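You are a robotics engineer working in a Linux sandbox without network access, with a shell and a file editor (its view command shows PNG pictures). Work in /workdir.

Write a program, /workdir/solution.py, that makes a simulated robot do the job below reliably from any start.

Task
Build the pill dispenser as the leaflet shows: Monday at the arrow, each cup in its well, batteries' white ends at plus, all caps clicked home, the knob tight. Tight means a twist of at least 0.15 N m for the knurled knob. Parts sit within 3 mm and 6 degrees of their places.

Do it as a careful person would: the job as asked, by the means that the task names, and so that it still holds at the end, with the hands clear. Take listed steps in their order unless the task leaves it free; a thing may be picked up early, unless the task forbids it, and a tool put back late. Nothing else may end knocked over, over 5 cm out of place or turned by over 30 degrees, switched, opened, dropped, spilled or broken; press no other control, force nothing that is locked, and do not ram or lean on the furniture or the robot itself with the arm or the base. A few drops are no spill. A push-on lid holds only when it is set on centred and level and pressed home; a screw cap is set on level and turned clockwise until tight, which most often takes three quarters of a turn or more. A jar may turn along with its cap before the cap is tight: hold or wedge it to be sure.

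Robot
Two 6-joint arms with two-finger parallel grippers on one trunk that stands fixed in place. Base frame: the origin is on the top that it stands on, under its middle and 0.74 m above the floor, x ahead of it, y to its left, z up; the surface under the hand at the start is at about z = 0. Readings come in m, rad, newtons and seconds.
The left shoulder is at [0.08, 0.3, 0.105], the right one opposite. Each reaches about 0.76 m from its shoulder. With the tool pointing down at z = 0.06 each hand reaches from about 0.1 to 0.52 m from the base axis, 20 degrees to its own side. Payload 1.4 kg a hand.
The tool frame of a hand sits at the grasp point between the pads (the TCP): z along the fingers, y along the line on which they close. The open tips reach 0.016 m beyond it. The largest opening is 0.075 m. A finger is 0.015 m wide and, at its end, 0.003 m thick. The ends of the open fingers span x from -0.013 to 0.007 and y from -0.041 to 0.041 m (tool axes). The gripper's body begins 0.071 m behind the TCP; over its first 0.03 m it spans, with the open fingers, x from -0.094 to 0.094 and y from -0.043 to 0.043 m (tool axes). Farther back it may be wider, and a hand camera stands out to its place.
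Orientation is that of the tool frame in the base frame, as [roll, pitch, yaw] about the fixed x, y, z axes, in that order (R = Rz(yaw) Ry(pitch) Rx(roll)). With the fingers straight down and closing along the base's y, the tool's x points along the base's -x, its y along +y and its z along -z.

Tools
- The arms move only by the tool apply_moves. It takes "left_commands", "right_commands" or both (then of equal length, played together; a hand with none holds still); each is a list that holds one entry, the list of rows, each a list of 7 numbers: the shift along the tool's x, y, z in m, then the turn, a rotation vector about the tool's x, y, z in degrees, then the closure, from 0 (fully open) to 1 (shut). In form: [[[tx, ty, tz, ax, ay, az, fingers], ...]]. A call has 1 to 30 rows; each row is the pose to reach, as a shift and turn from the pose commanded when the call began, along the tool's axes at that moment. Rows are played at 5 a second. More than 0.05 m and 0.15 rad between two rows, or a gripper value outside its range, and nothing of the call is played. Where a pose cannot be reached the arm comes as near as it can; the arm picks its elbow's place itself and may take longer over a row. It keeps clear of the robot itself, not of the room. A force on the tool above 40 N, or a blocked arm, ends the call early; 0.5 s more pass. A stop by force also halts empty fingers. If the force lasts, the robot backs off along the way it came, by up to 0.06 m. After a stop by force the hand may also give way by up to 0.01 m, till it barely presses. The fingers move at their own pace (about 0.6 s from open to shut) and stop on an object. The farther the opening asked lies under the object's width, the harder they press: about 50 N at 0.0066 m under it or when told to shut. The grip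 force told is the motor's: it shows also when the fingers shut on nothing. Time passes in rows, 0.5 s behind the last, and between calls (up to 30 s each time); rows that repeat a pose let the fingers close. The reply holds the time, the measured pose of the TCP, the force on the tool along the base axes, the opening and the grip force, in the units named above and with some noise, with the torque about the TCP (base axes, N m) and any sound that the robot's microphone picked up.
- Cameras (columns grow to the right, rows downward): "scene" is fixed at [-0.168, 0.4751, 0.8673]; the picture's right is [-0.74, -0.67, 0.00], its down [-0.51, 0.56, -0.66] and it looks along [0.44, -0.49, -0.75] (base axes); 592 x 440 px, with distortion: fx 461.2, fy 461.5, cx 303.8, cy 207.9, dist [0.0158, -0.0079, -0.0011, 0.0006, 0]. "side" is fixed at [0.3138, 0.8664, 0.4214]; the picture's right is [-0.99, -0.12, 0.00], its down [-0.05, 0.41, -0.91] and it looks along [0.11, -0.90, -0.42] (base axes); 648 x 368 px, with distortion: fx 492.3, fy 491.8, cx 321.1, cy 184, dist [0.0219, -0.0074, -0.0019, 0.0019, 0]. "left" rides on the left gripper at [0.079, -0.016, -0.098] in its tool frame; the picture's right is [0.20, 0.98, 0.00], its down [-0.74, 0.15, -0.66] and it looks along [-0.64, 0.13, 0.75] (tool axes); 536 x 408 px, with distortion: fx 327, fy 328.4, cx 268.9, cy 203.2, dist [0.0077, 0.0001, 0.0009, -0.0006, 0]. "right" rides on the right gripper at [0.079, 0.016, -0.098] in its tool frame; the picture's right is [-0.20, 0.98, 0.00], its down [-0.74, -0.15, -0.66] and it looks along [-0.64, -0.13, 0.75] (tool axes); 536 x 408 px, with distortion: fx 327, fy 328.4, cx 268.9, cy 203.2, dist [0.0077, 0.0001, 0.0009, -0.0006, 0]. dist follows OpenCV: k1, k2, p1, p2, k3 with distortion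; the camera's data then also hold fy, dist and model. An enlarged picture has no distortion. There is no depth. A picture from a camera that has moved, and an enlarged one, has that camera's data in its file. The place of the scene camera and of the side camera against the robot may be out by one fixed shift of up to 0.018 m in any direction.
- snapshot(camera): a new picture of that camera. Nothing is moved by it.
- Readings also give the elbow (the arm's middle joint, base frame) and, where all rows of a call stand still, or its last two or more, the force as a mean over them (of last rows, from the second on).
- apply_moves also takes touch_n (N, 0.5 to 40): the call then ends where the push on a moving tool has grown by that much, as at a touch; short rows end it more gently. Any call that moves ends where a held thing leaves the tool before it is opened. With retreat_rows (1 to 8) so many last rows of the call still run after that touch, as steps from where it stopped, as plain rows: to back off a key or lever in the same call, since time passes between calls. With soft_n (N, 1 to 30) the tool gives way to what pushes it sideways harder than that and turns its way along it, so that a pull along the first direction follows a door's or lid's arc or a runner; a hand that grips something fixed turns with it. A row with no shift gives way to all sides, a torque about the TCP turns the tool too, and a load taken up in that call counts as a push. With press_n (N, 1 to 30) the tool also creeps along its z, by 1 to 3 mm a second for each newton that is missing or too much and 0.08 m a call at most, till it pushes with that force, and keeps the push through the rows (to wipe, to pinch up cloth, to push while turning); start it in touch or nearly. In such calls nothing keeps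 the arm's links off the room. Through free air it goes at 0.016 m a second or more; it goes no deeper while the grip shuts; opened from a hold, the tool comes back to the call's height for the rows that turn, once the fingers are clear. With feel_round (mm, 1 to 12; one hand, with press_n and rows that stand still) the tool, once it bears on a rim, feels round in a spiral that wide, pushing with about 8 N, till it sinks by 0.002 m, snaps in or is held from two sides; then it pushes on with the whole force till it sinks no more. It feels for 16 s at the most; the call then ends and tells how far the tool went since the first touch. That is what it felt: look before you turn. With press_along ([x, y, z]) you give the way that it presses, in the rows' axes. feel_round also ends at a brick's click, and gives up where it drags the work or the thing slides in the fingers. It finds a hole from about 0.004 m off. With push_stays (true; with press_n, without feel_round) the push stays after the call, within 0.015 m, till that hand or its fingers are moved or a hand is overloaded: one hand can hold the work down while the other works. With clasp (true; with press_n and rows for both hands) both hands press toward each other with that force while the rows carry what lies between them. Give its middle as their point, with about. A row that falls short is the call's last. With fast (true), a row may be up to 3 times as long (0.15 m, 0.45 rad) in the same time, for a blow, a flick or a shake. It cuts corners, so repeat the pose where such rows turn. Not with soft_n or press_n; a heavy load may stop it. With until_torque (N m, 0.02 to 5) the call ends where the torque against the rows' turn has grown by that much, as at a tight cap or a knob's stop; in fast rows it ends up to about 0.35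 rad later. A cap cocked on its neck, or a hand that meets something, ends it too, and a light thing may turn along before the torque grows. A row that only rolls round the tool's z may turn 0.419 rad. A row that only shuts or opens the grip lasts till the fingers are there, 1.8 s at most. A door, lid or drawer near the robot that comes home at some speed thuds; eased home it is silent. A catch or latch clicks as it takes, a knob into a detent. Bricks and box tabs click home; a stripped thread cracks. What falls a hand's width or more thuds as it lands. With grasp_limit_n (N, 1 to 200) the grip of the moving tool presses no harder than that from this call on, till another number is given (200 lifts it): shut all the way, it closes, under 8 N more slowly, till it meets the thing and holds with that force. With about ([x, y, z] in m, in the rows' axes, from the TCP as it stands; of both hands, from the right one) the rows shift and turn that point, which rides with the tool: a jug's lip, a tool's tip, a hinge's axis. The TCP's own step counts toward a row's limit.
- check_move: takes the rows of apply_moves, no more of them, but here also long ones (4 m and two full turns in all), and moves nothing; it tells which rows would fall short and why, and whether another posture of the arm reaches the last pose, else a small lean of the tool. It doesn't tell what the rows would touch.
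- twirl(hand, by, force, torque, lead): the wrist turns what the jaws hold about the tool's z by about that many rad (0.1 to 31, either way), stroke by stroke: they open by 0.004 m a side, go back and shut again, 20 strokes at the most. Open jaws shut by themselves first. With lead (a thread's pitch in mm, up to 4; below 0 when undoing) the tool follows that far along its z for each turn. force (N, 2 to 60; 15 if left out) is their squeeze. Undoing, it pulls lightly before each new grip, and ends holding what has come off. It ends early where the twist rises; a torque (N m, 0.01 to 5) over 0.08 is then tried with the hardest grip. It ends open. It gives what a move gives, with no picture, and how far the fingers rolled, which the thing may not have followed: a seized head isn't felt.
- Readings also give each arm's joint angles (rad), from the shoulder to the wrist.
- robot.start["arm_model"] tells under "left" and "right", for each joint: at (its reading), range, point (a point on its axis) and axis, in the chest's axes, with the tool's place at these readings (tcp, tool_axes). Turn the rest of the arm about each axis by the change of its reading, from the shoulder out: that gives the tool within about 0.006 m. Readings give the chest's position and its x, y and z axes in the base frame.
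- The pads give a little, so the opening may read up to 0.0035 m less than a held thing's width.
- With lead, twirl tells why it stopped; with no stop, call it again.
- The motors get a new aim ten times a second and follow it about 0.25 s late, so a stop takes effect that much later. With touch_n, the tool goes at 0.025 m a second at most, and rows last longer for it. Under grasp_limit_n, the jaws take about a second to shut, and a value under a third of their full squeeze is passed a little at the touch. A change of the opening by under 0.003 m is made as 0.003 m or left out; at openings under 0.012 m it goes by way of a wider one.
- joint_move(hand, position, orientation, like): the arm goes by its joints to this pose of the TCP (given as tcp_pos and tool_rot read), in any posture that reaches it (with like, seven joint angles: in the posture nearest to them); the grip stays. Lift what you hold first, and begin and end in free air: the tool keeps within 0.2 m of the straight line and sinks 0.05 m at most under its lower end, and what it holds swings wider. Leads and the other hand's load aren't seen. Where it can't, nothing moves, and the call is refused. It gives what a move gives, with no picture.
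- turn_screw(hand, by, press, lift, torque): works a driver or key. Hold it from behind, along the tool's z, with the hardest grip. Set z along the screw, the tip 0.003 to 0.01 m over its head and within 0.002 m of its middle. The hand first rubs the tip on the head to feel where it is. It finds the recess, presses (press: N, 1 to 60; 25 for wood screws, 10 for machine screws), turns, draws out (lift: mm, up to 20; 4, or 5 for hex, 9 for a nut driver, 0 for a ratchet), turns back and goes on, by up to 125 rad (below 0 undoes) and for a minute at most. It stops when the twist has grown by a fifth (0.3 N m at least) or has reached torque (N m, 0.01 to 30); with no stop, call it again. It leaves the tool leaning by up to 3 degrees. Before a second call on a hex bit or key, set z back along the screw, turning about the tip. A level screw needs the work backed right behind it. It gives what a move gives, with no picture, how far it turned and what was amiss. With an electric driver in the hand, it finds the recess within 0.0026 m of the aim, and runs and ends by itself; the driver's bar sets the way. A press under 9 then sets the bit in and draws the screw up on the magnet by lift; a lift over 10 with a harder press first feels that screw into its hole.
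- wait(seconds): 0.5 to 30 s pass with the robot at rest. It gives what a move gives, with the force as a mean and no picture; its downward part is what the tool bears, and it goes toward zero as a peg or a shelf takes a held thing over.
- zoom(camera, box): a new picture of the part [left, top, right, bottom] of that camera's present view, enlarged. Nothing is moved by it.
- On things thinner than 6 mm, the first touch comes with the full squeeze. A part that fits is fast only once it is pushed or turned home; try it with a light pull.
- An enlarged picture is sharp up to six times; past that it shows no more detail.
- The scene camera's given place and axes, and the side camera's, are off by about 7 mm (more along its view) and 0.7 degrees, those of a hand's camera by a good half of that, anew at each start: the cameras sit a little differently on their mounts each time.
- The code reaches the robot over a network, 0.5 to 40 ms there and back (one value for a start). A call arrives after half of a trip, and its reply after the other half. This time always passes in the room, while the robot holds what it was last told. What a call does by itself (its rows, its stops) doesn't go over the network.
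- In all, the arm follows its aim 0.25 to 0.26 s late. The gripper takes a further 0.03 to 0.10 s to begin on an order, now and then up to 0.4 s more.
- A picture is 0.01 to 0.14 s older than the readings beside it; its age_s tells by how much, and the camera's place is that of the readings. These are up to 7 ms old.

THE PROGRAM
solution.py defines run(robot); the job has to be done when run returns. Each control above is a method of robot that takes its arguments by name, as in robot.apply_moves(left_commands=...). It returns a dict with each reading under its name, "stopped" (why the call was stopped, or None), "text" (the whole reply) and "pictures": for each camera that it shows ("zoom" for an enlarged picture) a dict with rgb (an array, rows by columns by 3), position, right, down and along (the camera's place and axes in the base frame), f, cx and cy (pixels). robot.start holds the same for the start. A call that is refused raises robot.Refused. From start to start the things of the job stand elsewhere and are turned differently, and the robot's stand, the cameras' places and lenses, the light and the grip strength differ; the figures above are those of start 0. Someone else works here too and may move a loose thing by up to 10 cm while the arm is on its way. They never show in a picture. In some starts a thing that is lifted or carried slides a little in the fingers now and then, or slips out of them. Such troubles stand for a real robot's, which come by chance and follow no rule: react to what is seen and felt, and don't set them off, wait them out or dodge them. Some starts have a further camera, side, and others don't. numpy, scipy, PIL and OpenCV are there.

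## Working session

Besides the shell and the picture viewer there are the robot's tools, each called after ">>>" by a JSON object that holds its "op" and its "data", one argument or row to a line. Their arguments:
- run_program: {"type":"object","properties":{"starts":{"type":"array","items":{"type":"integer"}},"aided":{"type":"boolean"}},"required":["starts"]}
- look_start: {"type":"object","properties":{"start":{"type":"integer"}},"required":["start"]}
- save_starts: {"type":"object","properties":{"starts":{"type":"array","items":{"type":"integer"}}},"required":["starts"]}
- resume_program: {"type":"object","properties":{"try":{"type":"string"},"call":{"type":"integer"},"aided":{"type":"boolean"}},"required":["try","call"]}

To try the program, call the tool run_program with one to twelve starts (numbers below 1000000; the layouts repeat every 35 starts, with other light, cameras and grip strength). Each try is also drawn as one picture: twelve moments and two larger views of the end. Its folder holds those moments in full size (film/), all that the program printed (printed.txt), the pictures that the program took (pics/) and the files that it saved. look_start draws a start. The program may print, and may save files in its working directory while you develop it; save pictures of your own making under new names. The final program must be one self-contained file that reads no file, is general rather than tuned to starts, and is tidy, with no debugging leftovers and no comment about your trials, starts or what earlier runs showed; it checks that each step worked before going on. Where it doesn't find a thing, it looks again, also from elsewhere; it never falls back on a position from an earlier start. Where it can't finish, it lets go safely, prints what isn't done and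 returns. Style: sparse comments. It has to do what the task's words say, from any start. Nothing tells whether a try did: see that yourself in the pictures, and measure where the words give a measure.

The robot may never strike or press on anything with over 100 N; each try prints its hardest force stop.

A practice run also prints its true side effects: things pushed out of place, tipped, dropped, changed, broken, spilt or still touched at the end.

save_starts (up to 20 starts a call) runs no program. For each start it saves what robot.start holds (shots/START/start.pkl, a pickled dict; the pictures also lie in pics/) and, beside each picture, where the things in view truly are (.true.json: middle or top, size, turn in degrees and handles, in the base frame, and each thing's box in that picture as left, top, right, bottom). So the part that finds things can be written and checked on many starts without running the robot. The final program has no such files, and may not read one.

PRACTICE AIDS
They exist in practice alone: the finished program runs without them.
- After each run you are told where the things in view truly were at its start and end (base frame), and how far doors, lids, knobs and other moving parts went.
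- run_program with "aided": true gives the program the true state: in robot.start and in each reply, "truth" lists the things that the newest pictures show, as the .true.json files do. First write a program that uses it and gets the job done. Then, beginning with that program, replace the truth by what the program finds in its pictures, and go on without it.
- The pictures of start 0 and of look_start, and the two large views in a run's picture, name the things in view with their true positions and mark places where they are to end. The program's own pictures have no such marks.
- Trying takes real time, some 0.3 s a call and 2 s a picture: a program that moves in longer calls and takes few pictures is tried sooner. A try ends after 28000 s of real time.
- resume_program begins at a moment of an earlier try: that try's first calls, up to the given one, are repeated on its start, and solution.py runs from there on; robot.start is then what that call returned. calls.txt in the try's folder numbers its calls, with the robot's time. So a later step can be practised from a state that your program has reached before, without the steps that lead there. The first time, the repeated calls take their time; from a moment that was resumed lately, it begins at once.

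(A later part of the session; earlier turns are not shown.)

```bash
cd /workdir && cat src/50_arm.py
```

```text
# ---------------------------------------------------------------- the arms

FLIP = np.diag([-1.0, 1.0, -1.0])
WRIST = np.array([0.044, 0.0, 0.1663])
LOW = np.array([-2.583, -1.535, 0.58, -1.535, 0.6, -2.059])
HIGH = np.array([3.019, 2.059, 3.0, 1.535, 2.55, 2.059])
UPPER, FORE, FORE_UP, LINK = 0.264, np.hypot(0.245, 0.06), np.arctan2(0.06, 0.245), 0.074
OPEN = 0.075
STIFFNESS = np.array([80, 80, 80, 10, 10, 10])  # of the joints, in N m per rad

# Joint offsets, the sag of two wrist joints, a shift of the whole arm and a last tweak of the camera's mount
USUAL = np.r_[np.zeros(6), -5.2 * DEG, -10 * DEG, np.zeros(9)]
SPREAD = np.r_[np.array([0.8, 0.6, 0.6, 3.5, 3, 2, 1.2, 2.5]) * DEG, [25 * MM] * 3, [0.4 * MM] * 3, [0.35 * DEG] * 3]

# Balls (x, y, z, radius) round one finger, y from its pad, and round the rest of the hand
FINGER = np.array([(1, 2, 12, 5), (-4, 2, 8, 5), (2, 2.5, 4, 6), (-10, 2.5, -2, 7), (1, 3, -8, 8), (-21, 4, -15, 9),
                   (0, 6, -26, 11), (-35, 7, -28, 13), (-58, 9, -42, 16), (-85, 9, -51, 16), (-28, 9, -48, 16),
                   (0, 9, -48, 16)]) * MM
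PALM = np.array([(x, y, -72, 26) for x in (-80, -44, -6) for y in (-26, 26)]
                + [(-44, 0, -105, 42), (-44, 0, -145, 46), (84, -14, -108, 31), (35, -7, -112, 24)]) * MM
BULK = np.r_[7:12, 19:24 + len(PALM)]  # those of a hand's balls that have no business near the table
FINGER_HULL = np.array([(x, y, z) for xs, ys, z in (((-7, 5), (-0.5, 4), 17), ((-31, 9), (-0.5, 10), -20),
                                                    ((-100, 14), (-0.5, 24), -55)) for x in xs for y in ys]) * MM


def tool(p, yaw=0.0, tilt=0.0):
    """The tool at p, pointing down but for a tilt toward the heading `yaw`."""
    return frame(rz(yaw) @ ry(-np.asarray(tilt, float)) @ FLIP, p)


def skeleton(side, q):
    """The places of the shoulder, the elbow, the forearm's two ends and the wrist, and the tool's pose."""
    q = np.moveaxis(q, -1, 0)
    slope, pitch = q[1] + q[2] - np.pi / 2, q[1] + q[2] + q[3] - np.pi
    r = np.cumsum(vector(0.02, UPPER * np.sin(q[1]), 0.06 * np.sin(slope), 0.245 * np.cos(slope), -LINK * np.sin(pitch)), -1)
    z = np.cumsum(vector(0.105, UPPER * np.cos(q[1]), 0.06 * np.cos(slope), -0.245 * np.sin(slope), -LINK * np.cos(pitch)), -1)
    heading = -side * q[0]
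    joints = vector(0.06 + r * np.cos(heading)[..., None], 0.3 * side + r * np.sin(heading)[..., None], z)
    R = rz(heading) @ ry(pitch) @ rx(side * (q[4] - np.pi / 2)) @ rz(side * q[5]) @ FLIP
    return joints, frame(R, joints[..., 4, :] + R @ WRIST)


def solve(side, T):
    """The joint angles for a pose of the tool; nan where it is too far."""
    x, y, z = np.moveaxis(apply(T, -WRIST) - [0.06, 0.3 * side, 0.105], -1, 0)
    heading = np.arctan2(y, x)
    M = rz(-heading) @ T[..., :3, :3] @ FLIP
    pitch, lean = np.arctan2(M[..., 0, 2], M[..., 2, 2]), -np.arcsin(np.clip(M[..., 1, 2], -1, 1))
    r, z = np.hypot(x, y) - 0.02 + LINK * np.sin(pitch), z + LINK * np.cos(pitch)
    with np.errstate(invalid='ignore'):
        bend = np.arccos((r * r + z * z - UPPER ** 2 - FORE ** 2) / (2 * UPPER * FORE))
    shoulder = np.arctan2(r, z) - np.arctan2(FORE * np.sin(bend), UPPER + FORE * np.cos(bend))
    return vector(-side * heading, shoulder, bend + FORE_UP, pitch + np.pi - shoulder - bend - FORE_UP,
                  np.pi / 2 + side * lean, side * np.arctan2(M[..., 1, 0], M[..., 1, 1]))


class Arm:
    """One arm with its camera. Joint angles are always as read; poses are true ones, as far as `bias` knows them."""

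    def __init__(self, robot, hand):
        self.robot, self.hand, self.side = robot, hand, 1 if hand == 'left' else -1
        self.foot = np.array([0.06, 0.3 * self.side, 0.0])
        self.bias, self.closure = USUAL.copy(), 0.0
        self.load = self.grip = self.choice = None
        self.finger_views, self.clicks, self.stopped, self.cut_short = [], 0, False, False
        self.shunned = []  # (pose of the tool, cost) where it was refused or had no luck
        self.lag = np.array([[3, 9, 7, 5, 3, 4], [2, 7, 7, 6, 2, 2]]) * 0.001
        self.take(robot.start)
        self.command = self.reading
        self.lens = robot.start['pictures'].get(hand) or robot.snapshot(camera=hand)['pictures'][hand]
        self.nominal_mount = self.finger_mount = inv(self.reading) @ camera_of(self.lens)
        self.bias[8:11] -= self.drift(self.bias)

    def take(self, reply):
        R = Rotation.from_euler('xyz', reply[self.hand + '_tool_rot']).as_matrix()
        self.reading = frame(R, reply[self.hand + '_tcp_pos'])
        self.q, self.gap = solve(self.side, self.reading), reply[self.hand + '_finger_gap']

    def bend(self, q, bias):
        """By how much the true joint angles differ from those read."""
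        joints, T = skeleton(self.side, q)
        heading, pitch = -self.side * q[..., 0], q[..., 1:4].sum(-1) - np.pi
        weight = apply(T, np.array([-0.03, 0, -0.11]))
        axes = rz(heading)[..., 1], self.side * (rz(heading) @ ry(pitch))[..., 0]
        levers = weight + 0.44 * joints[..., 4, :] - 1.44 * joints[..., 3, :], weight - joints[..., 4, :]
        sag = [np.cross(axis, lever)[..., 2] for axis, lever in zip(axes, levers)]
        return bias[:6] + vector(0, 0, 0, bias[6] * sag[0], bias[7] * sag[1], 0)

    def pose_at(self, q, bias=None):
        bias = self.bias if bias is None else bias
        return shift(*bias[8:11]) @ skeleton(self.side, q + self.bend(q, bias))[1]

    def drift(self, bias):
        """The error of the TCP's reading straight ahead of the arm, where it is known to be small."""
        ahead = tool(self.foot + [0.336, 0, 0.12])
        return (self.pose_at(solve(self.side, ahead), bias) - ahead)[:3, 3]

    def joints_for(self, T):
        q = solve(self.side, shift(*-self.bias[8:11]) @ T)
        return q - self.bend(q - self.bias[:6], self.bias)

    def room(self, q):
        """How far the joints are from their ends."""
        both = np.stack([q, q + self.bias[:6]])
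        return np.nan_to_num(np.minimum(both - LOW, HIGH - both).min((0, -1)), nan=-1)

    def reluctance(self, T):
        """The cost of coming back to about where it went wrong before."""
        return sum(np.where((norm((T - bad)[..., :3, 3]) < 0.015) & (norm(norm((T - bad)[..., :3, :3])) < 0.3), cost, 0)
                   for bad, cost in self.shunned)

    def heading(self, p):
        return np.arctan2(p[..., 1] - self.foot[1], p[..., 0] - self.foot[0])

    @property
    def pose(self):
        return self.pose_at(self.q)

    def mount(self, bias=None):
        return nudged(np.eye(4), (self.bias if bias is None else bias)[11:]) @ self.finger_mount

    def find_fingers(self, picture):
        """Learns where the camera sits on the hand from the open fingers in its pictures."""
        self.finger_views.append(View(picture, self.nominal_mount))
        fingers, doubt = finger_model(self.gap), leeway(np.eye(4), self.nominal_mount, [3] * 3, [0.3] * 3)
        fit = Fit(self.finger_views, fingers, np.eye(4), doubt, reach=24)
        fit = Fit(self.finger_views, fingers, np.eye(4), doubt, reach=8, start=fit.T)
        self.finger_mount = inv(fit.T) @ self.nominal_mount

    def balls(self, q, gap, load=None):
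        """Centres and radii of balls round the fingers, the rest of the hand, the arm and the load's balls."""
        joints, T = skeleton(self.side, q + self.bend(q, self.bias))
        finger = FINGER + [0, gap / 2, 0, 0]
        hand = np.concatenate([finger, finger * [1, -1, 1, 1], PALM * [1, self.side, 1, 1]] + ([] if load is None else [load]))
        steps = np.array([0.4, 0.7, 1, 2, 2.25, 2.5, 2.75, 3, 4])
        links = np.maximum(1 - abs(steps[:, None] - np.arange(5)), 0) @ joints
        radii = np.array([42, 42, 56, 50, 42, 40, 42, 52, 56]) * MM
        return np.concatenate([apply(T, hand[:, :3]), links], -2) + self.bias[8:11], np.r_[hand[:, 3], radii]

    def commands(self, path, closure):
        steps = between(np.eye(4), inv(self.command) @ skeleton(self.side, path)[1])
        for before, turn in zip(steps[:, 3:], steps[1:, 3:]):
            if norm(turn - before) > np.pi:  # past half a turn: go on the same way round
                turn -= 2 * np.pi * unit(turn)
        return {self.hand + '_commands': [np.c_[steps[:, :3], steps[:, 3:] / DEG, np.full(len(steps), closure)].tolist()]}

    def refusals(self, path, gap=None):
        """The numbers of the rows, of 30 at most, that the robot would not reach."""
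        reply = self.robot.check_move(**self.commands(path, self.closure if gap is None else 1 - gap / OPEN))
        listed = re.search(r'fall short: row ([\d, ]+)', reply['text'])
        return [int(row) - 1 for row in re.findall(r'\d+', listed[1])] if listed else []

    def play(self, path, gap=None, **options):
        """Runs through rows of joint angles, up to the last that is in reach."""
        if gap is not None:
            self.closure = float(np.clip(1 - gap / OPEN, 0, 1))
        for batch in np.split(np.asarray(path), range(30, len(path), 30)):
            refused = self.refusals(batch) if abs(batch - self.aim).max() > 1e-6 else []
            count = max(set(range(-1, len(batch))) - set(refused)) + 1
            whole, batch = count == len(batch), batch[:count] if count else self.aim[None]
            reply = self.robot.apply_moves(**self.commands(batch, self.closure), **options)
            self.take(reply)
            self.clicks += any(sound in reply['text'].partition('heard')[2] for sound in ('snap', 'click'))
            self.stopped, self.cut_short = bool(reply['stopped']), bool(reply['stopped']) or not whole
            self.command = self.reading if self.stopped else skeleton(self.side, batch[-1])[1]
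            if self.load and not self.load.home and self.gap < self.load.width - 6 * MM:
                part, self.load = self.load, None
                part.place = levelled(self.pose @ self.grip)
                raise Lost(part)
            if self.cut_short:
                break

    @property
    def aim(self):
        return solve(self.side, self.command)

    def rows_to(self, goal, start=None, step=0.042):
        """Rows along a straight line in joint space, none longer than a row may be."""
        start = self.aim if start is None else start
        fine = skeleton(self.side, np.linspace(start, goal, 25))[1]
        moves = between(fine[:-1], fine[1:])
        count = int(24 * max(norm(moves[:, :3]).max() / step, norm(moves[:, 3:]).max() / 0.135)) + 1
        return np.linspace(start, goal, count + 1)[1:]

    def follow(self, poses, free=False, force=0.0, **options):
        """Runs through true poses, each joint's aim led by as much as its friction makes it trail."""
        path = self.joints_for(np.asarray(poses))
        if not (path[:, 2] > FORE_UP + 0.1).all():
            raise NoWay('out of reach')
        way = np.clip(np.diff(path, axis=0, prepend=[self.q]) / 0.001, -1, 1)
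        which = (way > 0).astype(int), np.arange(6)
        aims = path + way * self.lag[which] + self.give(path, force)
        self.play(np.concatenate([self.rows_to(aim, before) for aim, before in zip(aims, [self.aim, *aims])]), **options)
        if free and not self.cut_short:
            last = which[0][-1], which[1]
            self.lag[last] = np.clip(self.lag[last] + 0.5 * way[-1] * (path[-1] - self.q), -0.003, 0.018)

    def glide(self, T, step=0.015, **options):
        """Moves the tool straight to T; returns by how much the pads are short of it."""
        move = between(self.pose, T)
        count = int(max(norm(move[:3]) / step, norm(move[3:]) / 0.1)) + 1
        self.follow(nudged(self.pose, np.arange(1, count + 1)[:, None] / count * move), **options)
        return apply(T, PINCH) - apply(self.pose, PINCH)

    def give(self, q, force):
        """How far the soft joints must be aimed past q for the pads to push straight down with that force."""
        height = lambda q: apply(skeleton(self.side, q)[1], PINCH)[..., 2]
        return -force * (height(q[..., None, :] + 1e-4 * np.eye(6)) - height(q)[..., None]) / 1e-4 / STIFFNESS

    def push(self, force):
        """Presses straight down from where the tool is, and eases off again."""
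        start, give = self.q, self.give(self.q, force)
        give += np.clip(give / 0.01, -1, 1) * self.lag.mean(0)
        self.play(start + give * np.minimum(np.linspace(0.2, 1.3, 7), 1)[:, None])
        self.play(np.linspace(self.aim, self.q, 4)[1:])

    def set_gap(self, gap, **options):
        self.play([self.aim], gap, **options)

    def view(self, points=None):
        """A picture from the hand's camera, enlarged to just hold these points."""
        size = np.array(self.lens['rgb'].shape[1::-1])
        low, high = np.zeros(2), size
        if points is not None:
            pixels = np.clip(Camera(self.lens, self.pose @ self.mount()).pixel(points), 0, size)
            span = size * np.clip((np.ptp(pixels, axis=0) / size).max(), 0.25, 1)
            low = np.clip((pixels.min(0) + pixels.max(0) - span) / 2, 0, size - span)
            high = low + span
        corners = np.r_[low, high].round().astype(int).tolist()
        return self.view_of(self.robot.zoom(camera=self.hand, box=corners)['pictures']['zoom'])

    def view_of(self, picture):
        self.reading = camera_of(picture) @ inv(self.nominal_mount)
        self.q = solve(self.side, self.reading)
        view = View(picture, self.pose @ self.mount())
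        view.q, view.hand = self.q, self.pose
        for s, part in itertools.product((-1, 1), (np.s_[:8], np.s_[4:])):
            view.hide(apply(self.pose, (FINGER_HULL[part] + [0, self.gap / 2, 0]) * [1, s, 1]), 1.2 * MM)
        view.hide(apply(self.pose, np.array(list(itertools.product((-95, 8), (-70, 70), (-54, -75)))) * MM), 1.2 * MM)
        return view
```

```bash
cd /workdir && cat src/80_job.py
```

```text
# ---------------------------------------------------------------- the job

TIGHT = 0.25
PITCH = 1.25 * MM
TRIES = 9


class Handler(Searcher):
    """Picks parts up and puts them down."""

    def __init__(self, robot):
        super().__init__(robot)
        self.aimed = None  # the arm that is at work and the pose that it makes for

    def lower(self, arm, T, heights, free=False):
        """Steps down through these heights above T; tells whether it got through them untouched."""
        for height in heights:
            short = arm.glide(shift(z=height) @ T, free=free)
            if free and short[2] < -5 * MM and not arm.cut_short:
                short = arm.glide(shift(z=height - 2 * MM) @ T, free=True) + 2 * MM
            if arm.cut_short or short[2] < (-5 if free else -3.2) * MM:
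                return False
        return True

    def approach(self, arm, T, height):
        """Comes down through free air to that height above T."""
        start = (arm.pose - T)[2, 3] - height
        steps = np.r_[np.arange(start, 0.018, -0.025), [step for step in (0.009, 0.004) if step < start - MM], 0] + height
        if not self.lower(arm, T, steps, free=True):
            raise Trouble('something is in the way')

    @staticmethod
    def centre(arm, T, heights, tolerance):
        """Sinks in small steps, which keep the joints from sticking, till the tool is right over T."""
        for height in heights:
            miss = norm(arm.glide(shift(z=height) @ T, free=True)[:2])
            if miss < tolerance:
                break
        if miss > 4 * MM:
            raise Trouble("the hand doesn't get to its place")

    def rise(self, arm, least):
        """Goes straight up or, where the arm can't, lifts its shoulder."""
        try:
            arm.glide(self.above(arm, arm.pose, least, arm.gap))
        except NoWay:
            arm.play(arm.rows_to(arm.q - [0, least / norm((arm.pose[:3, 3] - arm.foot)[:2]), 0, 0, 0, 0]))

    def sight_part(self, arm, part, mm, height):
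        """Looks at a part that is to be gripped; returns its pose as this arm has to reckon with it."""
        thing = self.base if part.home else part.carrier or part
        guess = shift(z=height) @ thing.pose
        view = arm.view(thing.hull(guess, 3 * mm * MM + 4 * MM))
        degrees = 0.01 if not thing.turns else 1 if part is self.cover else mm
        fit = self.refit(arm, [view], thing, guess, mm, degrees, min(mm, 3))
        if fit.count < 20:
            raise Trouble(f'the {thing.name} is hidden')
        if fit.score < 0.28:
            raise Lost(thing)
        thing.place = levelled(fit.T, thing.place[2, 3])
        if part.carrier and self.refit(arm, [view], part, fit.T @ shift(z=STAND), 2, 0.01).score < 0.18:
            part.place, part.carrier = thing.place, None
            raise Lost(part)
        return shift(z=(fit.T - thing.place)[2, 3]) @ part.pose

    @staticmethod
    def shut(arm, part, width, slack=2.5 * MM):
        arm.play([arm.q])
        arm.set_gap(0, grasp_limit_n=part.squeeze)
        if abs(arm.gap - width + 1.2 * MM) > slack:
            raise Trouble('missed the ' + part.name)

    @staticmethod
    def squared(part, pose, hand):
        """The pose that a part takes when the pads have turned it to face them."""
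        axis, pinch = hand[:3, 1], shift(*apply(hand, PINCH))
        sides = np.r_[pose[:3, :2].T, -pose[:3, :2].T] if part.ways else unit(axis[None] * [1, 1, 0])
        turn = np.cross(sides[(sides @ axis).argmax()], axis)
        return nudged(pinch, np.r_[0, 0, 0, unit(turn) * np.arcsin(norm(turn))]) @ inv(pinch) @ pose

    def grasp(self, arm, part, makeshift=None):
        G, gap, width = makeshift or (grasps(part)[arm.choice[1:]], opening(part), part.width)
        self.aimed = arm, part.pose @ G
        self.travel(arm, self.above(arm, part.pose @ G, HOVER, gap), gap)
        pose = self.sight_part(arm, part, 6, 0)
        self.approach(arm, pose @ G, min(part.height - part.tip, 0.016) + 0.004)
        pose = self.sight_part(arm, part, 2.1, (pose - part.pose)[2, 3])
        self.approach(arm, pose @ G, 1.5 * MM)
        self.centre(arm, pose @ G, np.array([1, 0.5, 0]) * MM, 1 * MM)
        self.shut(arm, part, width, (5 if makeshift else 2.5) * MM)
        view = arm.view(part.hull(pose, 0.02 if makeshift else 0.008))
        if makeshift:
            pose = self.squared(part, pose, view.hand)
        pose = shift(*-(inv(view.hand) @ pose)[1, 3] * view.hand[:3, 1]) @ pose
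        degrees = 0.01 if not part.turns else 0.7 if part is self.cover else 2
        flimsy = part is self.washer
        fit = self.refit(arm, [view], part, pose, 2.1 if makeshift or flimsy else 0.3, degrees, 0.3, 3 if flimsy else 0.1)
        arm.load, arm.grip = part, inv(view.hand) @ fit.T
        if part.carrier:
            part.place, part.carrier = part.pose, None

    def put_down(self, arm, pose):
        part, T = arm.load, pose @ inv(arm.grip)
        self.travel(arm, self.above(arm, T, HOVER, arm.gap))
        self.sight_grip(arm, arm.view(part.hull(arm.pose @ arm.grip, 0.012)))
        T = pose @ inv(arm.grip)
        self.approach(arm, T, 0.01)
        self.lower(arm, T, np.arange(7.5, -13, -2.5) * MM)
        part.place = levelled(arm.pose @ arm.grip)
        self.let_go(arm, 22 * MM)

    def let_go(self, arm, spare):
        arm.play([arm.q])
        arm.load = None
        arm.set_gap(min(arm.gap + 1 * MM + spare, OPEN))
        self.rise(arm, HOVER)

    def take_anyhow(self, part):
        """Takes a part, or keeps it, in a grip that only does for moving it to a better place."""
        arm = self.holder(part)
        if not arm:
            arm, *makeshift = self.makeshift_move(part)
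            self.grasp(arm, part, makeshift)
        arm.choice = None
        self.rise(arm, HOVER)

    def fetch(self, part):
        """Takes a part in a grip that also does for its seat; returns the arm and the part's place on its host."""
        for _ in range(5):
            arm = self.holder(part)
            if arm and arm.choice is None:
                self.put_down(arm, self.resting_place(arm))
            if part is self.cover and not self.holder(part):
                self.inspect(part)
            if part is self.washer and not (part.carrier or self.holder(part)):
                part.tip = -1.5 * MM  # off its stand, it is pinched with the fingertips on what it lies on
            try:
                arm, target, final = self.next_move(part)
            except NoWay:
                if part is self.washer:
                    raise
                self.take_anyhow(part)
                continue
            if arm.load is None:
                self.grasp(arm, part)
                self.rise(arm, HOVER)
            if final:
                return arm, target
            self.put_down(arm, target)
        raise Trouble('no grip brings the ' + part.name + ' to its seat')

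    def back_off(self):
        """Lifts both hands clear of what they were at."""
        for arm in self.arms:
            if arm.load and arm.load.home:
                arm.load = None
            if self.headroom(arm, arm.q) < 0:
                arm.play([arm.q], None if arm.load or arm.gap < 5 * MM else min(arm.gap + 8 * MM, OPEN))
                self.rise(arm, HOVER)


class Job(Handler):
    """Puts the parts together."""

    def sight_host(self, arm, views, host, guess, mm):
        """Fits what a part is built onto; returns its pose as this arm has to reckon with it."""
        fit = self.refit(arm, views, host, guess, mm, 1.5 if host is self.base else 3, 3 if mm > 2 else 1)
        if fit.count < 40:
            return guess
        if fit.score < 0.25:
            raise Lost(self.base)
        if host is not self.base:
            play = (4.5 if host is not self.cover else 1) * DEG
            host.place = host.seat @ flat(0, 0, np.clip(yaw_of(inv(self.base.pose) @ fit.T), -play, play))
        self.base.place = levelled(fit.T if host is self.base else fit.T @ inv(host.place))
        return fit.T

    def sight_seat(self, arm, target, seat, mm):
        """Looks at the held part and its host; returns the seat's pose."""
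        part = arm.load
        both = np.r_[part.hull(seat, 0.02), part.hull(arm.pose @ arm.grip, 0.005)]
        views = [arm.view()] + ([arm.view(both)] if part.radius < 0.05 else [])
        self.sight_grip(arm, views[-1])
        return self.sight_host(arm, views, part.host, levelled(seat, seat[2, 3]) @ inv(target), mm) @ target

    def insert(self, arm, target):
        """Brings the held part down into its seat; returns the seat's pose."""
        part = arm.load
        seat = part.host.pose @ target
        self.aimed = arm, self.raised(part, seat) @ grasps(part)[arm.choice[1:]]
        self.travel(arm, self.above(arm, seat @ inv(arm.grip), self.lift_over(part), arm.gap))
        seat = self.sight_seat(arm, target, seat, 4)
        # What a single camera misjudges most is distance, so later tries go mainly farther and nearer.
        for aside in np.array([(0, 0), (0, 0), (-1.8, 0), (1.8, 0), (-3.5, 0), (0, 1.8), (0, -1.8), (3.5, 0)]) * MM:
            self.approach(arm, seat @ inv(arm.grip), part.entry + 0.004)
            seat = self.sight_seat(arm, target, seat, 1.5)
            T = shift(*aside @ unit(arm.pose[:2, :2].T)) @ seat @ inv(arm.grip)
            self.centre(arm, T, np.array([3, 2.5, 2, 1.5]) * MM + part.entry, 0.55 * MM)
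            self.lower(arm, T, np.arange(part.entry - 1 * MM, part.proud - 7 * MM, -2.5 * MM))
            if part is self.cover and self.height_over(arm, seat) < 9 * MM:
                self.wiggle(arm, seat)
            if self.is_seated(arm, seat):
                seat = self.sight_seat(arm, target, seat, 1)
                if self.is_seated(arm, seat) and (not part.snaps or self.snap(arm)):
                    return seat
            arm.glide(shift(z=part.entry + 0.012) @ T)
        arm.choice = None
        raise Trouble(f"the {part.name} doesn't go in")

    def wiggle(self, arm, seat):
        """Turns the held part to and fro under a light push, so that its tab drops between the keys."""
        for turns in ((0, 4), (4, -4), (-4, 0)):
            height = self.height_over(arm, seat) - 1 * MM
            arm.follow(seat @ flat(0, 0, np.linspace(*turns, 9) * DEG, height) @ inv(arm.grip), force=4)

    @staticmethod
    def height_over(arm, seat):
        return (inv(seat) @ arm.pose @ arm.grip)[2, 3]

    def is_seated(self, arm, seat):
        part, off = arm.load, (inv(seat) @ arm.pose @ arm.grip)[:3, 3]
        return norm(off[:2]) < 4.5 * MM and -6 * MM < off[2] < part.proud + (3.5 if part.snaps else 2.5) * MM

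    def snap(self, arm):
        clicks = arm.clicks
        for force in (12, 18, 25, 32):
            arm.push(force)
            if arm.clicks > clicks:
                return True
        return False

    def shows_at(self, arm, view, part, pose, least):
        fit = self.refit(arm, [view], part, pose, 1.5, 2 if part.turns else 0.01, 1.5)
        return fit.score > least and norm(between(pose, fit.T)[:3]) < 4.5 * MM

    def is_there(self, part):
        """Whether a fresh look shows a part at its place on the base."""
        place = inv(self.base.pose) @ part.pose
        arm, view = self.look_at(part)
        return self.shows_at(arm, view, part, self.sight_host(arm, [view], self.base, self.base.pose, 4) @ place, 0.3)

    def stays(self, arm, part, seat):
        """Whether a part that was let go is seen in its seat, by this hand or in a second look."""
        return self.shows_at(arm, arm.view(part.hull(seat, 0.02)), part, seat, 0.4) or self.is_there(part)

    def look_in_seat(self, part):
        """Looks for a part that was lost over its seat. All but the washer are taken out again, to be set in properly."""
        seat = part.host.pose @ part.seat @ shift(z=0 if part is self.washer else part.proud)
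        if part.place is not None and norm((part.place - seat)[:2, 3]) < 0.03:
            part.place = seat
            if self.is_there(part):
                self.lost.discard(part)
                if part is self.washer:
                    part.place, part.home = part.seat, True

    def fit_in(self, part):
        self.locate(self.base)
        if part in self.lost:
            self.look_in_seat(part)
        if part.home:
            return
        self.locate(part.carrier or part)
        arm, target = self.fetch(part)
        seat = self.insert(arm, target)
        part.place, part.home = target, True
        if part is self.knob:
            part.place = target @ shift(z=part.proud)
            return
        self.let_go(arm, 8 * MM)
        if not part.snaps and not self.stays(arm, part, seat):
            part.place, part.home = levelled(seat), False
            raise Lost(part)

    def tighten(self, knob):
        """Turns the knob home stroke by stroke, about the stud whatever the tool's tilt, till it twice resists."""
        arm = self.holder(knob)
        if not arm:
            self.locate(self.base)
            costs = self.seat_costs(knob)
            choice = np.unravel_index(costs.argmin(), costs.shape)
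            arm = self.arms[choice[0]]
            arm.choice = choice
            self.give_way(arm)
            self.grasp(arm, knob)
        gap, held = opening(knob, 12 * MM), arm.pose @ arm.grip
        proud, turns = (knob.place - knob.seat)[2, 3], np.arange(-12, 13) * 0.12
        poses = levelled(held, held[2, 3] - proud) @ flat(0, 0, turns) @ inv(arm.grip)
        fine = np.isfinite(self.effort(arm, shift(z=proud) @ poses, 0.02, gap, self.obstacles()))
        low, high = 13 - np.argmin(np.r_[fine[12::-1], False]), 11 + np.argmin(np.r_[fine[12:], False])
        poses, stroke, stops = poses[min(low, 10):max(high, 14) + 1], poses[min(low, 10):12], 0
        for _ in range(70):
            before = arm.pose
            arm.follow(shift(z=proud) @ stroke[::-1], force=3, until_torque=TIGHT)
            proud = max(proud - PITCH * abs(yaw_of(arm.pose @ inv(before))) / (2 * np.pi), 0)
            knob.place, stops = knob.seat @ shift(z=proud), stops + 1 if arm.stopped else 0
            if stops == 2:
                self.let_go(arm, 12 * MM)
                return
            at = abs(yaw_of(poses @ inv(arm.pose))).argmin()
            arm.play([arm.q])
            arm.set_gap(gap)
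            arm.follow(shift(z=proud) @ poses[[*range(at, len(poses)), -1]], free=True)
            self.shut(arm, knob, knob.width)
            stroke = poses[:-1]
        raise Trouble("the knob doesn't get tight")

    def persist(self, step, *parts):
        """Does a step, and where it fails tries again from fresh looks; returns the last trouble if all tries fail."""
        troubles = []
        for arm in self.arms:
            arm.shunned = []
        while len(troubles) < TRIES and sum(isinstance(trouble, Missing) for trouble in troubles) < 3:
            try:
                if troubles:
                    self.recover(troubles[-1], regrip=len(troubles) % 3 == 0)
                self.aimed = None
                return step(*parts)
            except (Trouble, self.robot.Refused, ValueError, IndexError) as error:
                troubles.append(error)
        return troubles[-1]

    def recover(self, trouble, regrip):
        if isinstance(trouble, Lost):
            self.lost.add(trouble.part)
        elif self.aimed:
            self.aimed[0].shunned.append((self.aimed[1], 0.5))
        self.back_off()
        for arm in self.arms:
            if regrip:
                arm.choice = None

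    def steps(self):
        """What is to be done, as (words, method, parts)."""
        yield 'find the parts', self.survey, ()
        for part in self.parts:
            yield 'fit the ' + part.name, self.fit_in, (part,)
            if part is self.knob:
                yield 'tighten the knob', self.tighten, (part,)

    def stand_down(self):
        """Puts down what is still held and takes the hands away."""
        self.back_off()
        for arm in self.arms:
            if arm.load:
                self.give_way(arm)
                self.put_down(arm, self.resting_place(arm))
        for arm in self.arms:
            self.rest(arm)


def run(robot):
    job = Job(robot)
    steps = list(job.steps())
    for number, (_, step, parts) in enumerate(steps):
        if trouble := job.persist(step, *parts):
            print(f'Gave up, as {trouble}. Not done:', ', '.join(words for words, _, _ in steps[number:]))
            break
    if trouble := job.persist(job.stand_down):
        print(f'The hands are not clear, as {trouble}.')
```

```bash
cd /workdir && cat src/60_plan.py
```

```text
# ---------------------------------------------------------------- planning

YAWS = np.arange(36) * 10 * DEG
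TILTS = np.array([-36, -28, -20, -10, 0, 6, 12, 20, 28, 36, 44, 52]) * DEG
PINCH = np.array([0, 0, 0.011])  # where the pads meet a part, in the tool frame
MARGIN = 0.02
HOVER = 0.045
SPINDLE = 0.1


def grasps(part):
    """Poses of the tool on a part, by yaw and tilt."""
    G = tool((0, 0, 0), YAWS[:, None], TILTS)
    height = part.tip + 5 * MM + 3 * MM * abs(np.sin(TILTS))
    return shift(z=height) @ G @ shift(*-PINCH)


def opening(part, spare=22 * MM):
    return min(part.width + (min(spare, 11 * MM) if part.carrier else spare), OPEN)


def makeshift_grasps(part):
    """Yields grips that only do for moving a part: poses of the tool, their costs, the opening and the width held."""
    sides = [(90, part.width, part.length), (0, part.length, part.width)] if part.ways else [(0, part.width, part.width)]
    for (side, width, length), skew in itertools.product(sides, (0, -10, 10, -20, 20, -40, 40) if part.ways else (0,)):
        slope, reach = np.tan(abs(skew) * DEG), length / 2 - 8 * MM
        gap = width * np.hypot(1, slope) + 12 * MM * slope + 11 * MM
        if gap > OPEN + MM or width / 2 * slope > length / 2 - 2 * MM:
            continue
        yaws = side * DEG + np.array([0, np.pi]) if part.ways else YAWS
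        offsets = (0, -reach, reach) if part.length > part.width and reach > 0 else (0,)
        leans = np.array([0, -1, 1]) * min(15 * DEG, 9 * MM / gap) * (part.radius < 0.06)
        yaw, offset, tilt, lean = (a.ravel() for a in np.meshgrid(yaws, offsets, TILTS, leans))
        height = np.maximum(part.tip, (gap / 2 + 3 * MM) * abs(lean)) + 5 * MM + 3 * MM * abs(np.sin(tilt))
        G = flat(0, 0, yaw, height) @ tool(vector(offset, 0, 0), skew * DEG, tilt) @ frame(rx(lean)) @ shift(*-PINCH)
        yield G, 0.4 * slope + 8 * abs(offset) + abs(lean) + tilt ** 2, min(gap, OPEN), width


class Planner:
    """Knows where things are, and finds grips, views and ways that keep clear of them."""

    def __init__(self, robot):
        self.robot = robot
        self.arms = [Arm(robot, 'left'), Arm(robot, 'right')]
        self.base, self.parts = leaflet_steps()
        self.wheel, self.cover, self.washer, self.knob = self.parts[4], *self.parts[-4:-1]
        self.stand = self.washer.carrier = washer_stand()
        self.bench, self.room = None, MOUNTINGS
        self.random = np.random.default_rng(0)

    def other(self, arm):
        return self.arms[arm is self.arms[0]]

    def holder(self, part):
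        return next((arm for arm in self.arms if arm.load is part), None)

    def things(self, without=()):
        """The solids of all that is known to stand on the table."""
        left_out = [*without, *(arm.load for arm in self.arms if arm.load)]
        known = [p for p in [self.base, self.stand, *self.parts] if p.pose is not None and not p.on(*left_out)]
        return [solid for part in known for solid in placed(part.solids, part.pose)]

    def whole(self, part):
        """The solids of a part and of all that is on it. Edges under the cover are too faint to go by."""
        if part is self.washer.carrier:
            return part.solids + placed(self.washer.solids, shift(z=STAND))
        solids = part.solids + [s for p in self.parts if p.home and p.host is part for s in placed(self.whole(p), p.place)]
        if part is self.wheel and self.cover.home:
            solids = placed(solids, np.eye(4))
            for solid in solids:
                solid.edges = ''
        return solids

    def obstacles(self, without=()):
        return self.room + self.things(without)

    def headroom(self, arm, q):
        """How far the hand and its load are above the heights at which moved things might stand."""
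        centres, radii = arm.balls(q, OPEN, self.load_balls(arm))
        spindle = 0 if self.base.place is None else norm((centres - self.base.pose[:3, 3])[..., :2]) - radii
        return (centres[..., 2] - radii - np.clip(SPINDLE + 0.11 - spindle, 0.06, SPINDLE + 0.005)).min(-1)

    def clearance(self, arm, q, gap, solids, load=None, other=None, berth=0.022):
        """The least distance of an arm and its load from the solids, itself and the other arm."""
        centres, radii = arm.balls(q, gap, load)
        least = distance_to(solids, centres, 0.09) - radii
        least[..., -9] = 1
        least[..., BULK] = np.minimum(least, centres[..., 2] - radii)[..., BULK]
        other_arm = self.other(arm)
        far, sizes = other_arm.balls(other_arm.q if other is None else other, OPEN)
        if abs(far[:, 1] - centres[..., 1].mean()).min() < 0.7:
            apart = np.sqrt(np.maximum((centres ** 2).sum(-1)[..., None] + (far ** 2).sum(-1) - 2 * centres @ far.T, 0))
            least = np.minimum(least, (apart - sizes).min(-1) - radii - berth)
        own = norm(centres[..., :-9, None, :] - centres[..., None, -9:-7, :]).min(-1) - radii[:-9] - 0.03
        return np.minimum(least.min(-1), own.min(-1))

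    @staticmethod
    def load_balls(arm):
        return None if arm.load is None else np.c_[apply(arm.grip, arm.load.balls[:, :3]), arm.load.balls[:, 3]]

    def route(self, arm, goal, gap):
        """Corners, in joint space, of a short way to the goal."""
        ends = np.array([arm.aim, goal])
        clear = partial(self.clearance, arm, gap=gap, solids=self.obstacles() + BERTH, load=self.load_balls(arm))
        end_poses, end_room, end_height = arm.pose_at(ends), clear(ends), self.headroom(arm, ends)

        def passable(a, b):
            q = arm.rows_to(b, a, step=0.015)
            away = arm.pose_at(q)[:, None, :3, 3] - end_poses[:, :3, 3]
            high = self.headroom(arm, q) >= np.minimum((end_height + 0.7 * norm(away[..., :2])).min(1) - 0.012, 0)
            return (high.all() and np.isfinite(arm.reluctance(arm.pose_at(q[norm(away[:, 0]) > 0.02]))).all()
                    and (clear(q) >= np.minimum((end_room + 0.2 * norm(away)).min(1), MARGIN) - 3 * MM).all())

        if passable(*ends):
            return [goal]
        lifts = np.array([[0, 0, 0, 0, 0, 0], [0, 0, -0.1, 0, 0, 0], [0, 0, -0.2, 0, 0, 0], [0, -0.1, -0.1, 0, 0, 0]])
        raised = arm.joints_for(shift(z=np.array([0, 0.02, 0.04, 0.07])[:, None]) @ end_poses)
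        raised = (raised[..., None, :] + lifts).reshape(-1, 6)[2 * len(lifts):]
        folded = vector(np.linspace(ends[0, 0], goal[0], 3)[:, None], [-0.2, -0.55], [1.7, 1.9], 1.35, np.pi / 2, 0)
        for boldness in (0.3, 0.6, 1.0, 1.4, 1.8):
            share = np.clip(self.random.uniform(-0.4, 1.4, (500, 1)), 0, 1)
            q = ends[0] + share * (goal - ends[0]) + self.random.normal(0, boldness, (500, 6)) * [0.15, 0.3, 0.3, 0.25, 0.06, 0.3]
            q = np.r_[raised, folded.reshape(-1, 6), q]
            q = q[(arm.room(q) > 0.04) & (skeleton(arm.side, q)[1][:, 2, 2] < -0.5)]
            nodes = np.r_[ends, q[(clear(q) > 0.75 * MARGIN) & (self.headroom(arm, q) > 0)][:70]]
            lengths = norm((nodes[:, None] - nodes) * [1, 1, 1, 0.8, 0.8, 0.3]) + 0.1
            lengths[0, 1] = lengths[1, 0] = np.inf
            tried = set()
            for _ in range(150):
                before = shortest_path(lengths, indices=0, return_predecessors=True)[1]
                way = [1]
                while way[-1] > 0:
                    way.append(before[way[-1]])
                if way[-1] < 0:
                    break
                for a, b in zip(way, way[1:]):
                    if (a, b) not in tried and not passable(nodes[b], nodes[a]):
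                        lengths[a, b] = lengths[b, a] = np.inf
                        break
                    tried.add((a, b))
                else:
                    return nodes[way[-2::-1]]
        raise NoWay('no clear way')

    def above(self, arm, T, least, gap):
        """The lowest pose over T, at least that far up, that has headroom; else the best that the arm reaches."""
        heights = least + np.arange(-4, 12) * 0.008
        poses = shift(z=heights) @ T
        q = arm.joints_for(poses)
        fine = (arm.room(q) > 0.03) & np.isfinite(arm.reluctance(poses))
        if not fine.any():
            raise NoWay('out of reach')
        heights, poses, q = heights[fine], poses[fine], q[fine]
        clear = self.clearance(arm, q, gap, self.obstacles() + BERTH, self.load_balls(arm))
        merit = 10 * np.minimum(heights, least) + 4 * np.minimum(clear, 0.004) + np.minimum(self.headroom(arm, q), 0.004)
        return poses[merit.argmax()]

    def travel(self, arm, T, gap=None):
        for _ in range(5):
            corners = [arm.aim, *self.route(arm, arm.joints_for(T), max(arm.gap, gap or 0))]
            rows = np.concatenate([[*arm.rows_to(b, a), b] for a, b in zip(corners, corners[1:])])
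            checked = rows[np.unique(np.linspace(0, len(rows) - 1, 30).round().astype(int))]
            refused = [row for row in arm.refusals(checked, gap) if row >= min(2, len(checked) - 1)]
            if not refused:
                arm.play(rows, gap)
                if arm.cut_short:
                    raise Trouble('stopped on the way')
                return
            barred = arm.pose_at(checked[refused[0]])
            if norm((barred - arm.pose)[:3, 3]) > 0.03 or not self.withdraw(arm):
                arm.shunned.append((barred, np.inf))
        raise NoWay('no way past the robot itself')

    def withdraw(self, arm):
        """Moves a cramped hand a little up and out from the robot, if there is room."""
        q = arm.joints_for(shift(*0.025 * (UP + unit((arm.pose[:3, 3] - arm.foot) * [1, 1, 0]))) @ arm.pose)
        free = arm.room(q) > 0.03 and self.clearance(arm, q, arm.gap, self.obstacles(), self.load_balls(arm)) > 0
        if free:
            arm.play(arm.rows_to(q))
        return free and not arm.cut_short

    def rest_pose(self, arm):
        """Folded, and turned as far from the work as the room allows."""
        heading = arm.side * np.arange(0 if self.bench is None else 70, -21, -10) * DEG
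        T = tool(arm.foot + vector(0.25 * np.cos(heading), 0.25 * np.sin(heading), 0.17), heading, 15 * DEG)
        room = self.clearance(arm, arm.joints_for(T), OPEN, self.room)
        return T[np.argmax(np.minimum(room, 0.03))]

    def rest(self, arm):
        T = self.rest_pose(arm)
        if norm(between(arm.pose, T)[:3]) > 0.03:
            self.travel(arm, T)

    def give_way(self, arm):
        self.rest(self.other(arm))

    def effort(self, arm, T, lift, gap, solids, berth=0.022):
        """How awkward it is to come down from `lift` to each of the poses T; inf where the arm can't."""
        q = arm.joints_for(shift(z=np.array([0, 0.4, 1])[:, None] * lift) @ T.reshape(-1, 4, 4))
        room, cost = arm.room(q).min(0), np.full(q.shape[1], np.inf)
        ok = np.flatnonzero(room > 0.045)
        if len(ok):
            other = self.other(arm)
            clear = self.clearance(arm, q[:, ok], gap, solids, None, other.joints_for(self.rest_pose(other)), berth).min(0)
            centres, radii = arm.balls(q[:, ok], gap)
            near = (distance_to(BERTH, centres, 0.08) - radii)[..., :-9].min((0, 2))
            cramp = np.maximum(q[0, ok, 2] - 2.0, 0) + 25 * np.maximum(0.015 - near, 0)
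            cost[ok] = np.where(clear > 0, 0.06 / room[ok] + 0.003 / (abs(clear) + 0.002) + cramp, np.inf)
        return cost.reshape(T.shape[:-2]) + arm.reluctance(T)

    def permits(self, arm, T, lift, gap):
        """Asks the robot whether it would come down to T and push there, also from a little nearer to itself."""
        way = shift(z=np.array([1, 0.66, 0.33, 0]) * lift) @ T
        q, nearer = arm.joints_for(np.array([way, shift(*6 * MM * unit(arm.foot - T[:3, 3])) @ way]))
        rows = np.r_[np.linspace(arm.aim, q[0], 20), q[1:], q[-1:] + arm.give(q[-1], 3), nearer[::-1]]
        refused = [row for row in arm.refusals(rows, gap) if row >= 19]
        only_just = bool(refused) and refused[0] >= 24
        if not refused or only_just and arm.reluctance(T) > 0:
            return True
        arm.shunned.append((T, 0.7 if only_just else np.inf))
        return False

    def grip_costs(self, part, pose, lift, spare):
        """Costs by arm, yaw and tilt of holding the part at this pose."""
        costs = np.full((2, len(YAWS), len(TILTS)), np.inf)
        yaws = np.arange(9, 45, 36 // (part.ways or 36)) % 36
        T, solids = pose @ grasps(part)[yaws], self.obstacles([part])
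        for k, arm in enumerate(self.arms):
            costs[k, yaws] = self.effort(arm, T, lift, opening(part, spare), solids) + 2.5 * (TILTS - 4 * DEG) ** 2
        return costs

    @staticmethod
    def lift_over(part):
        """How far above its seat a part has to come in."""
        threaded = not part.seat[:2, 3].any()
        return SPINDLE + 0.014 - part.seat[2, 3] if threaded else HOVER

    @staticmethod
    def raised(part, pose):
        """That pose, so much higher that fingers which reach below the part are clear of what it lies on."""
        return pose @ shift(z=max(2 * MM - part.tip, 0))

    def seat_costs(self, part):
        costs = self.grip_costs(part, self.raised(part, part.host.pose @ part.seat), self.lift_over(part), 8 * MM)
        return np.max([np.roll(costs, k, 1) for k in range(-3, 4)], 0) if part is self.knob else costs

    def free_spots(self, part):
        """Places on the table where the part can be put down for a new grip, the roomiest near its seat first."""
        spots = vector(*np.meshgrid(np.arange(0.12, 0.5, 0.025), np.arange(-0.6, 0.6, 0.025)), 0.006).reshape(-1, 3)
        room = distance_to(self.obstacles([part]) + BERTH, spots, part.radius + 0.06) - part.radius
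        cost = norm(spots - part.host.pose[:3, 3]) + 0.5 * norm(spots - part.pose[:3, 3]) - 4 * room
        chosen = []
        for spot in spots[np.argsort(cost)][room[np.argsort(cost)] > 0.018]:
            if all(norm(spot - earlier) > 0.06 for earlier in chosen):
                chosen.append(spot)
        return chosen[:16] or [part.pose[:3, 3]]

    def cheapest_move(self, part):
        """The arm, its grip and where the part goes: onto its seat if one grip will do, else onto a free spot."""
        holder = self.holder(part)
        if holder:
            taking = np.full((2, len(YAWS), len(TILTS)), np.inf)
            taking[holder.choice] = 0
        else:
            taking = self.grip_costs(part, self.raised(part, part.pose), HOVER, 22 * MM)
        placing = self.seat_costs(part)
        steps = np.arange(0, 36, 36 // (part.turns or 36))
        turned = np.array([np.roll(placing, -k, 1) for k in steps])
        total = taking + turned
        k, arm, yaw, tilt = np.unravel_index(total.argmin(), total.shape)
        best = total.min(), arm, yaw, tilt, part.seat @ flat(0, 0, YAWS[steps[k]]), True
        if best[0] > 2.6 and part is not self.washer:
            later = turned.min(0)
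            turns = np.arange(0, 9 if part.ways == 4 else 36, 3 if part.ways else 36)
            for spot, turn in itertools.product(self.free_spots(part), turns):
                pose = flat(spot[0], spot[1], YAWS[turn])
                there = self.grip_costs(part, pose, HOVER, 22 * MM)
                for k in range(1 if part.ways else 36):
                    rolled = np.roll(there, -k, 1)
                    total = taking + rolled + (rolled + later).min() + 1.0
                    if total.min() < best[0]:
                        best = (total.min(), *np.unravel_index(total.argmin(), total.shape), pose @ flat(0, 0, YAWS[k]), False)
        cost, *choice, target, final = best
        if not np.isfinite(cost):
            raise NoWay('no grip reaches the ' + part.name)
        return tuple(choice), target, final

    def next_move(self, part):
        """The cheapest move that the robot permits: the arm, where the part goes and whether that is its seat."""
        for _ in range(40):
            choice, target, final = self.cheapest_move(part)
            arm, G, gap = self.arms[choice[0]], grasps(part)[choice[1:]], opening(part)
            self.give_way(arm)
            end, lift = (self.raised(part, part.host.pose @ target), self.lift_over(part)) if final else (target, HOVER)
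            if (arm.load or self.permits(arm, part.pose @ G, HOVER, gap)) and self.permits(arm, end @ G, lift, gap):
                arm.choice = choice
                return arm, target, final
        raise NoWay('no grip reaches the ' + part.name)

    def makeshift_move(self, part):
        """The arm, the grip, its opening and its width for a part that lies too near the robot for a proper grip."""
        solids, options = [solid for solid in self.obstacles([part]) if solid not in FEET], []
        for arm, (G, costs, gap, width) in itertools.product(self.arms, makeshift_grasps(part)):
            costs = costs + self.effort(arm, part.pose @ G, 0.03, gap, solids, -0.01)
            options += [(cost, arm, pose, gap, width) for cost, pose in zip(costs, G) if np.isfinite(cost)]
        first = min(options, key=lambda option: option[0], default=[0, None])[1]
        for _, arm, G, gap, width in sorted(options, key=lambda option: (option[1] is not first, option[0]))[:400]:
            self.give_way(arm)
            if self.permits(arm, part.pose @ G, 0.03, gap):
                return arm, G, gap, width
        raise NoWay('no grip reaches the ' + part.name)

    def resting_place(self, arm):
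        """A pose on the table in which the arm can put its load down as it holds it."""
        part = arm.load
        spots = np.array(self.free_spots(part))
        poses = flat(spots[:, :1], spots[:, 1:2], YAWS)
        costs = self.effort(arm, poses @ inv(arm.grip), HOVER, opening(part), self.obstacles() + BERTH)
        costs += 0.05 * np.arange(len(spots))[:, None]
        if not np.isfinite(costs).any():
            raise NoWay('no place to put the ' + part.name + ' down')
        return poses[np.unravel_index(costs.argmin(), costs.shape)]

    def viewpoints(self, arm, point, distances, tilts=(-15, 0, 10, 20, 30), leans=(0,)):
        """Poses of the tool from which its camera looks at the point, and their costs."""
        yaw, tilt, lean, distance = (a.ravel() for a in np.meshgrid(np.arange(-100, 101, 20), tilts, leans, distances))
        T = tool((0, 0, 0), arm.heading(point) + yaw * DEG, tilt * DEG) @ frame(rx(lean * DEG))
        camera = T @ arm.mount()
        T[:, :3, 3] = point - camera[:, :3, 3] - distance[:, None] * (camera[:, :3, :3] @ unit(np.array([0, -0.3, 1])))
        q = arm.joints_for(T)
        keep = (arm.room(q) > 0.06) & (abs(q[:, 0]) < 1.9) & (T[:, 0, 3] > 0.06)
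        T, q, distance = T[keep], q[keep], distance[keep]
        if not len(T):
            return T, distance
        other = self.other(arm)
        keep = self.clearance(arm, q, OPEN, self.obstacles() + BERTH, self.load_balls(arm),
                              other.joints_for(self.rest_pose(other))) > MARGIN
        keep &= (self.headroom(arm, q) > 0) & np.isfinite(arm.reluctance(T))
        slant = 1 - unit(apply(T, arm.mount()[:3, 3]) - point)[:, 2]
        return T[keep], (5 * distance + 2 * slant + 0.05 / arm.room(q))[keep]
```

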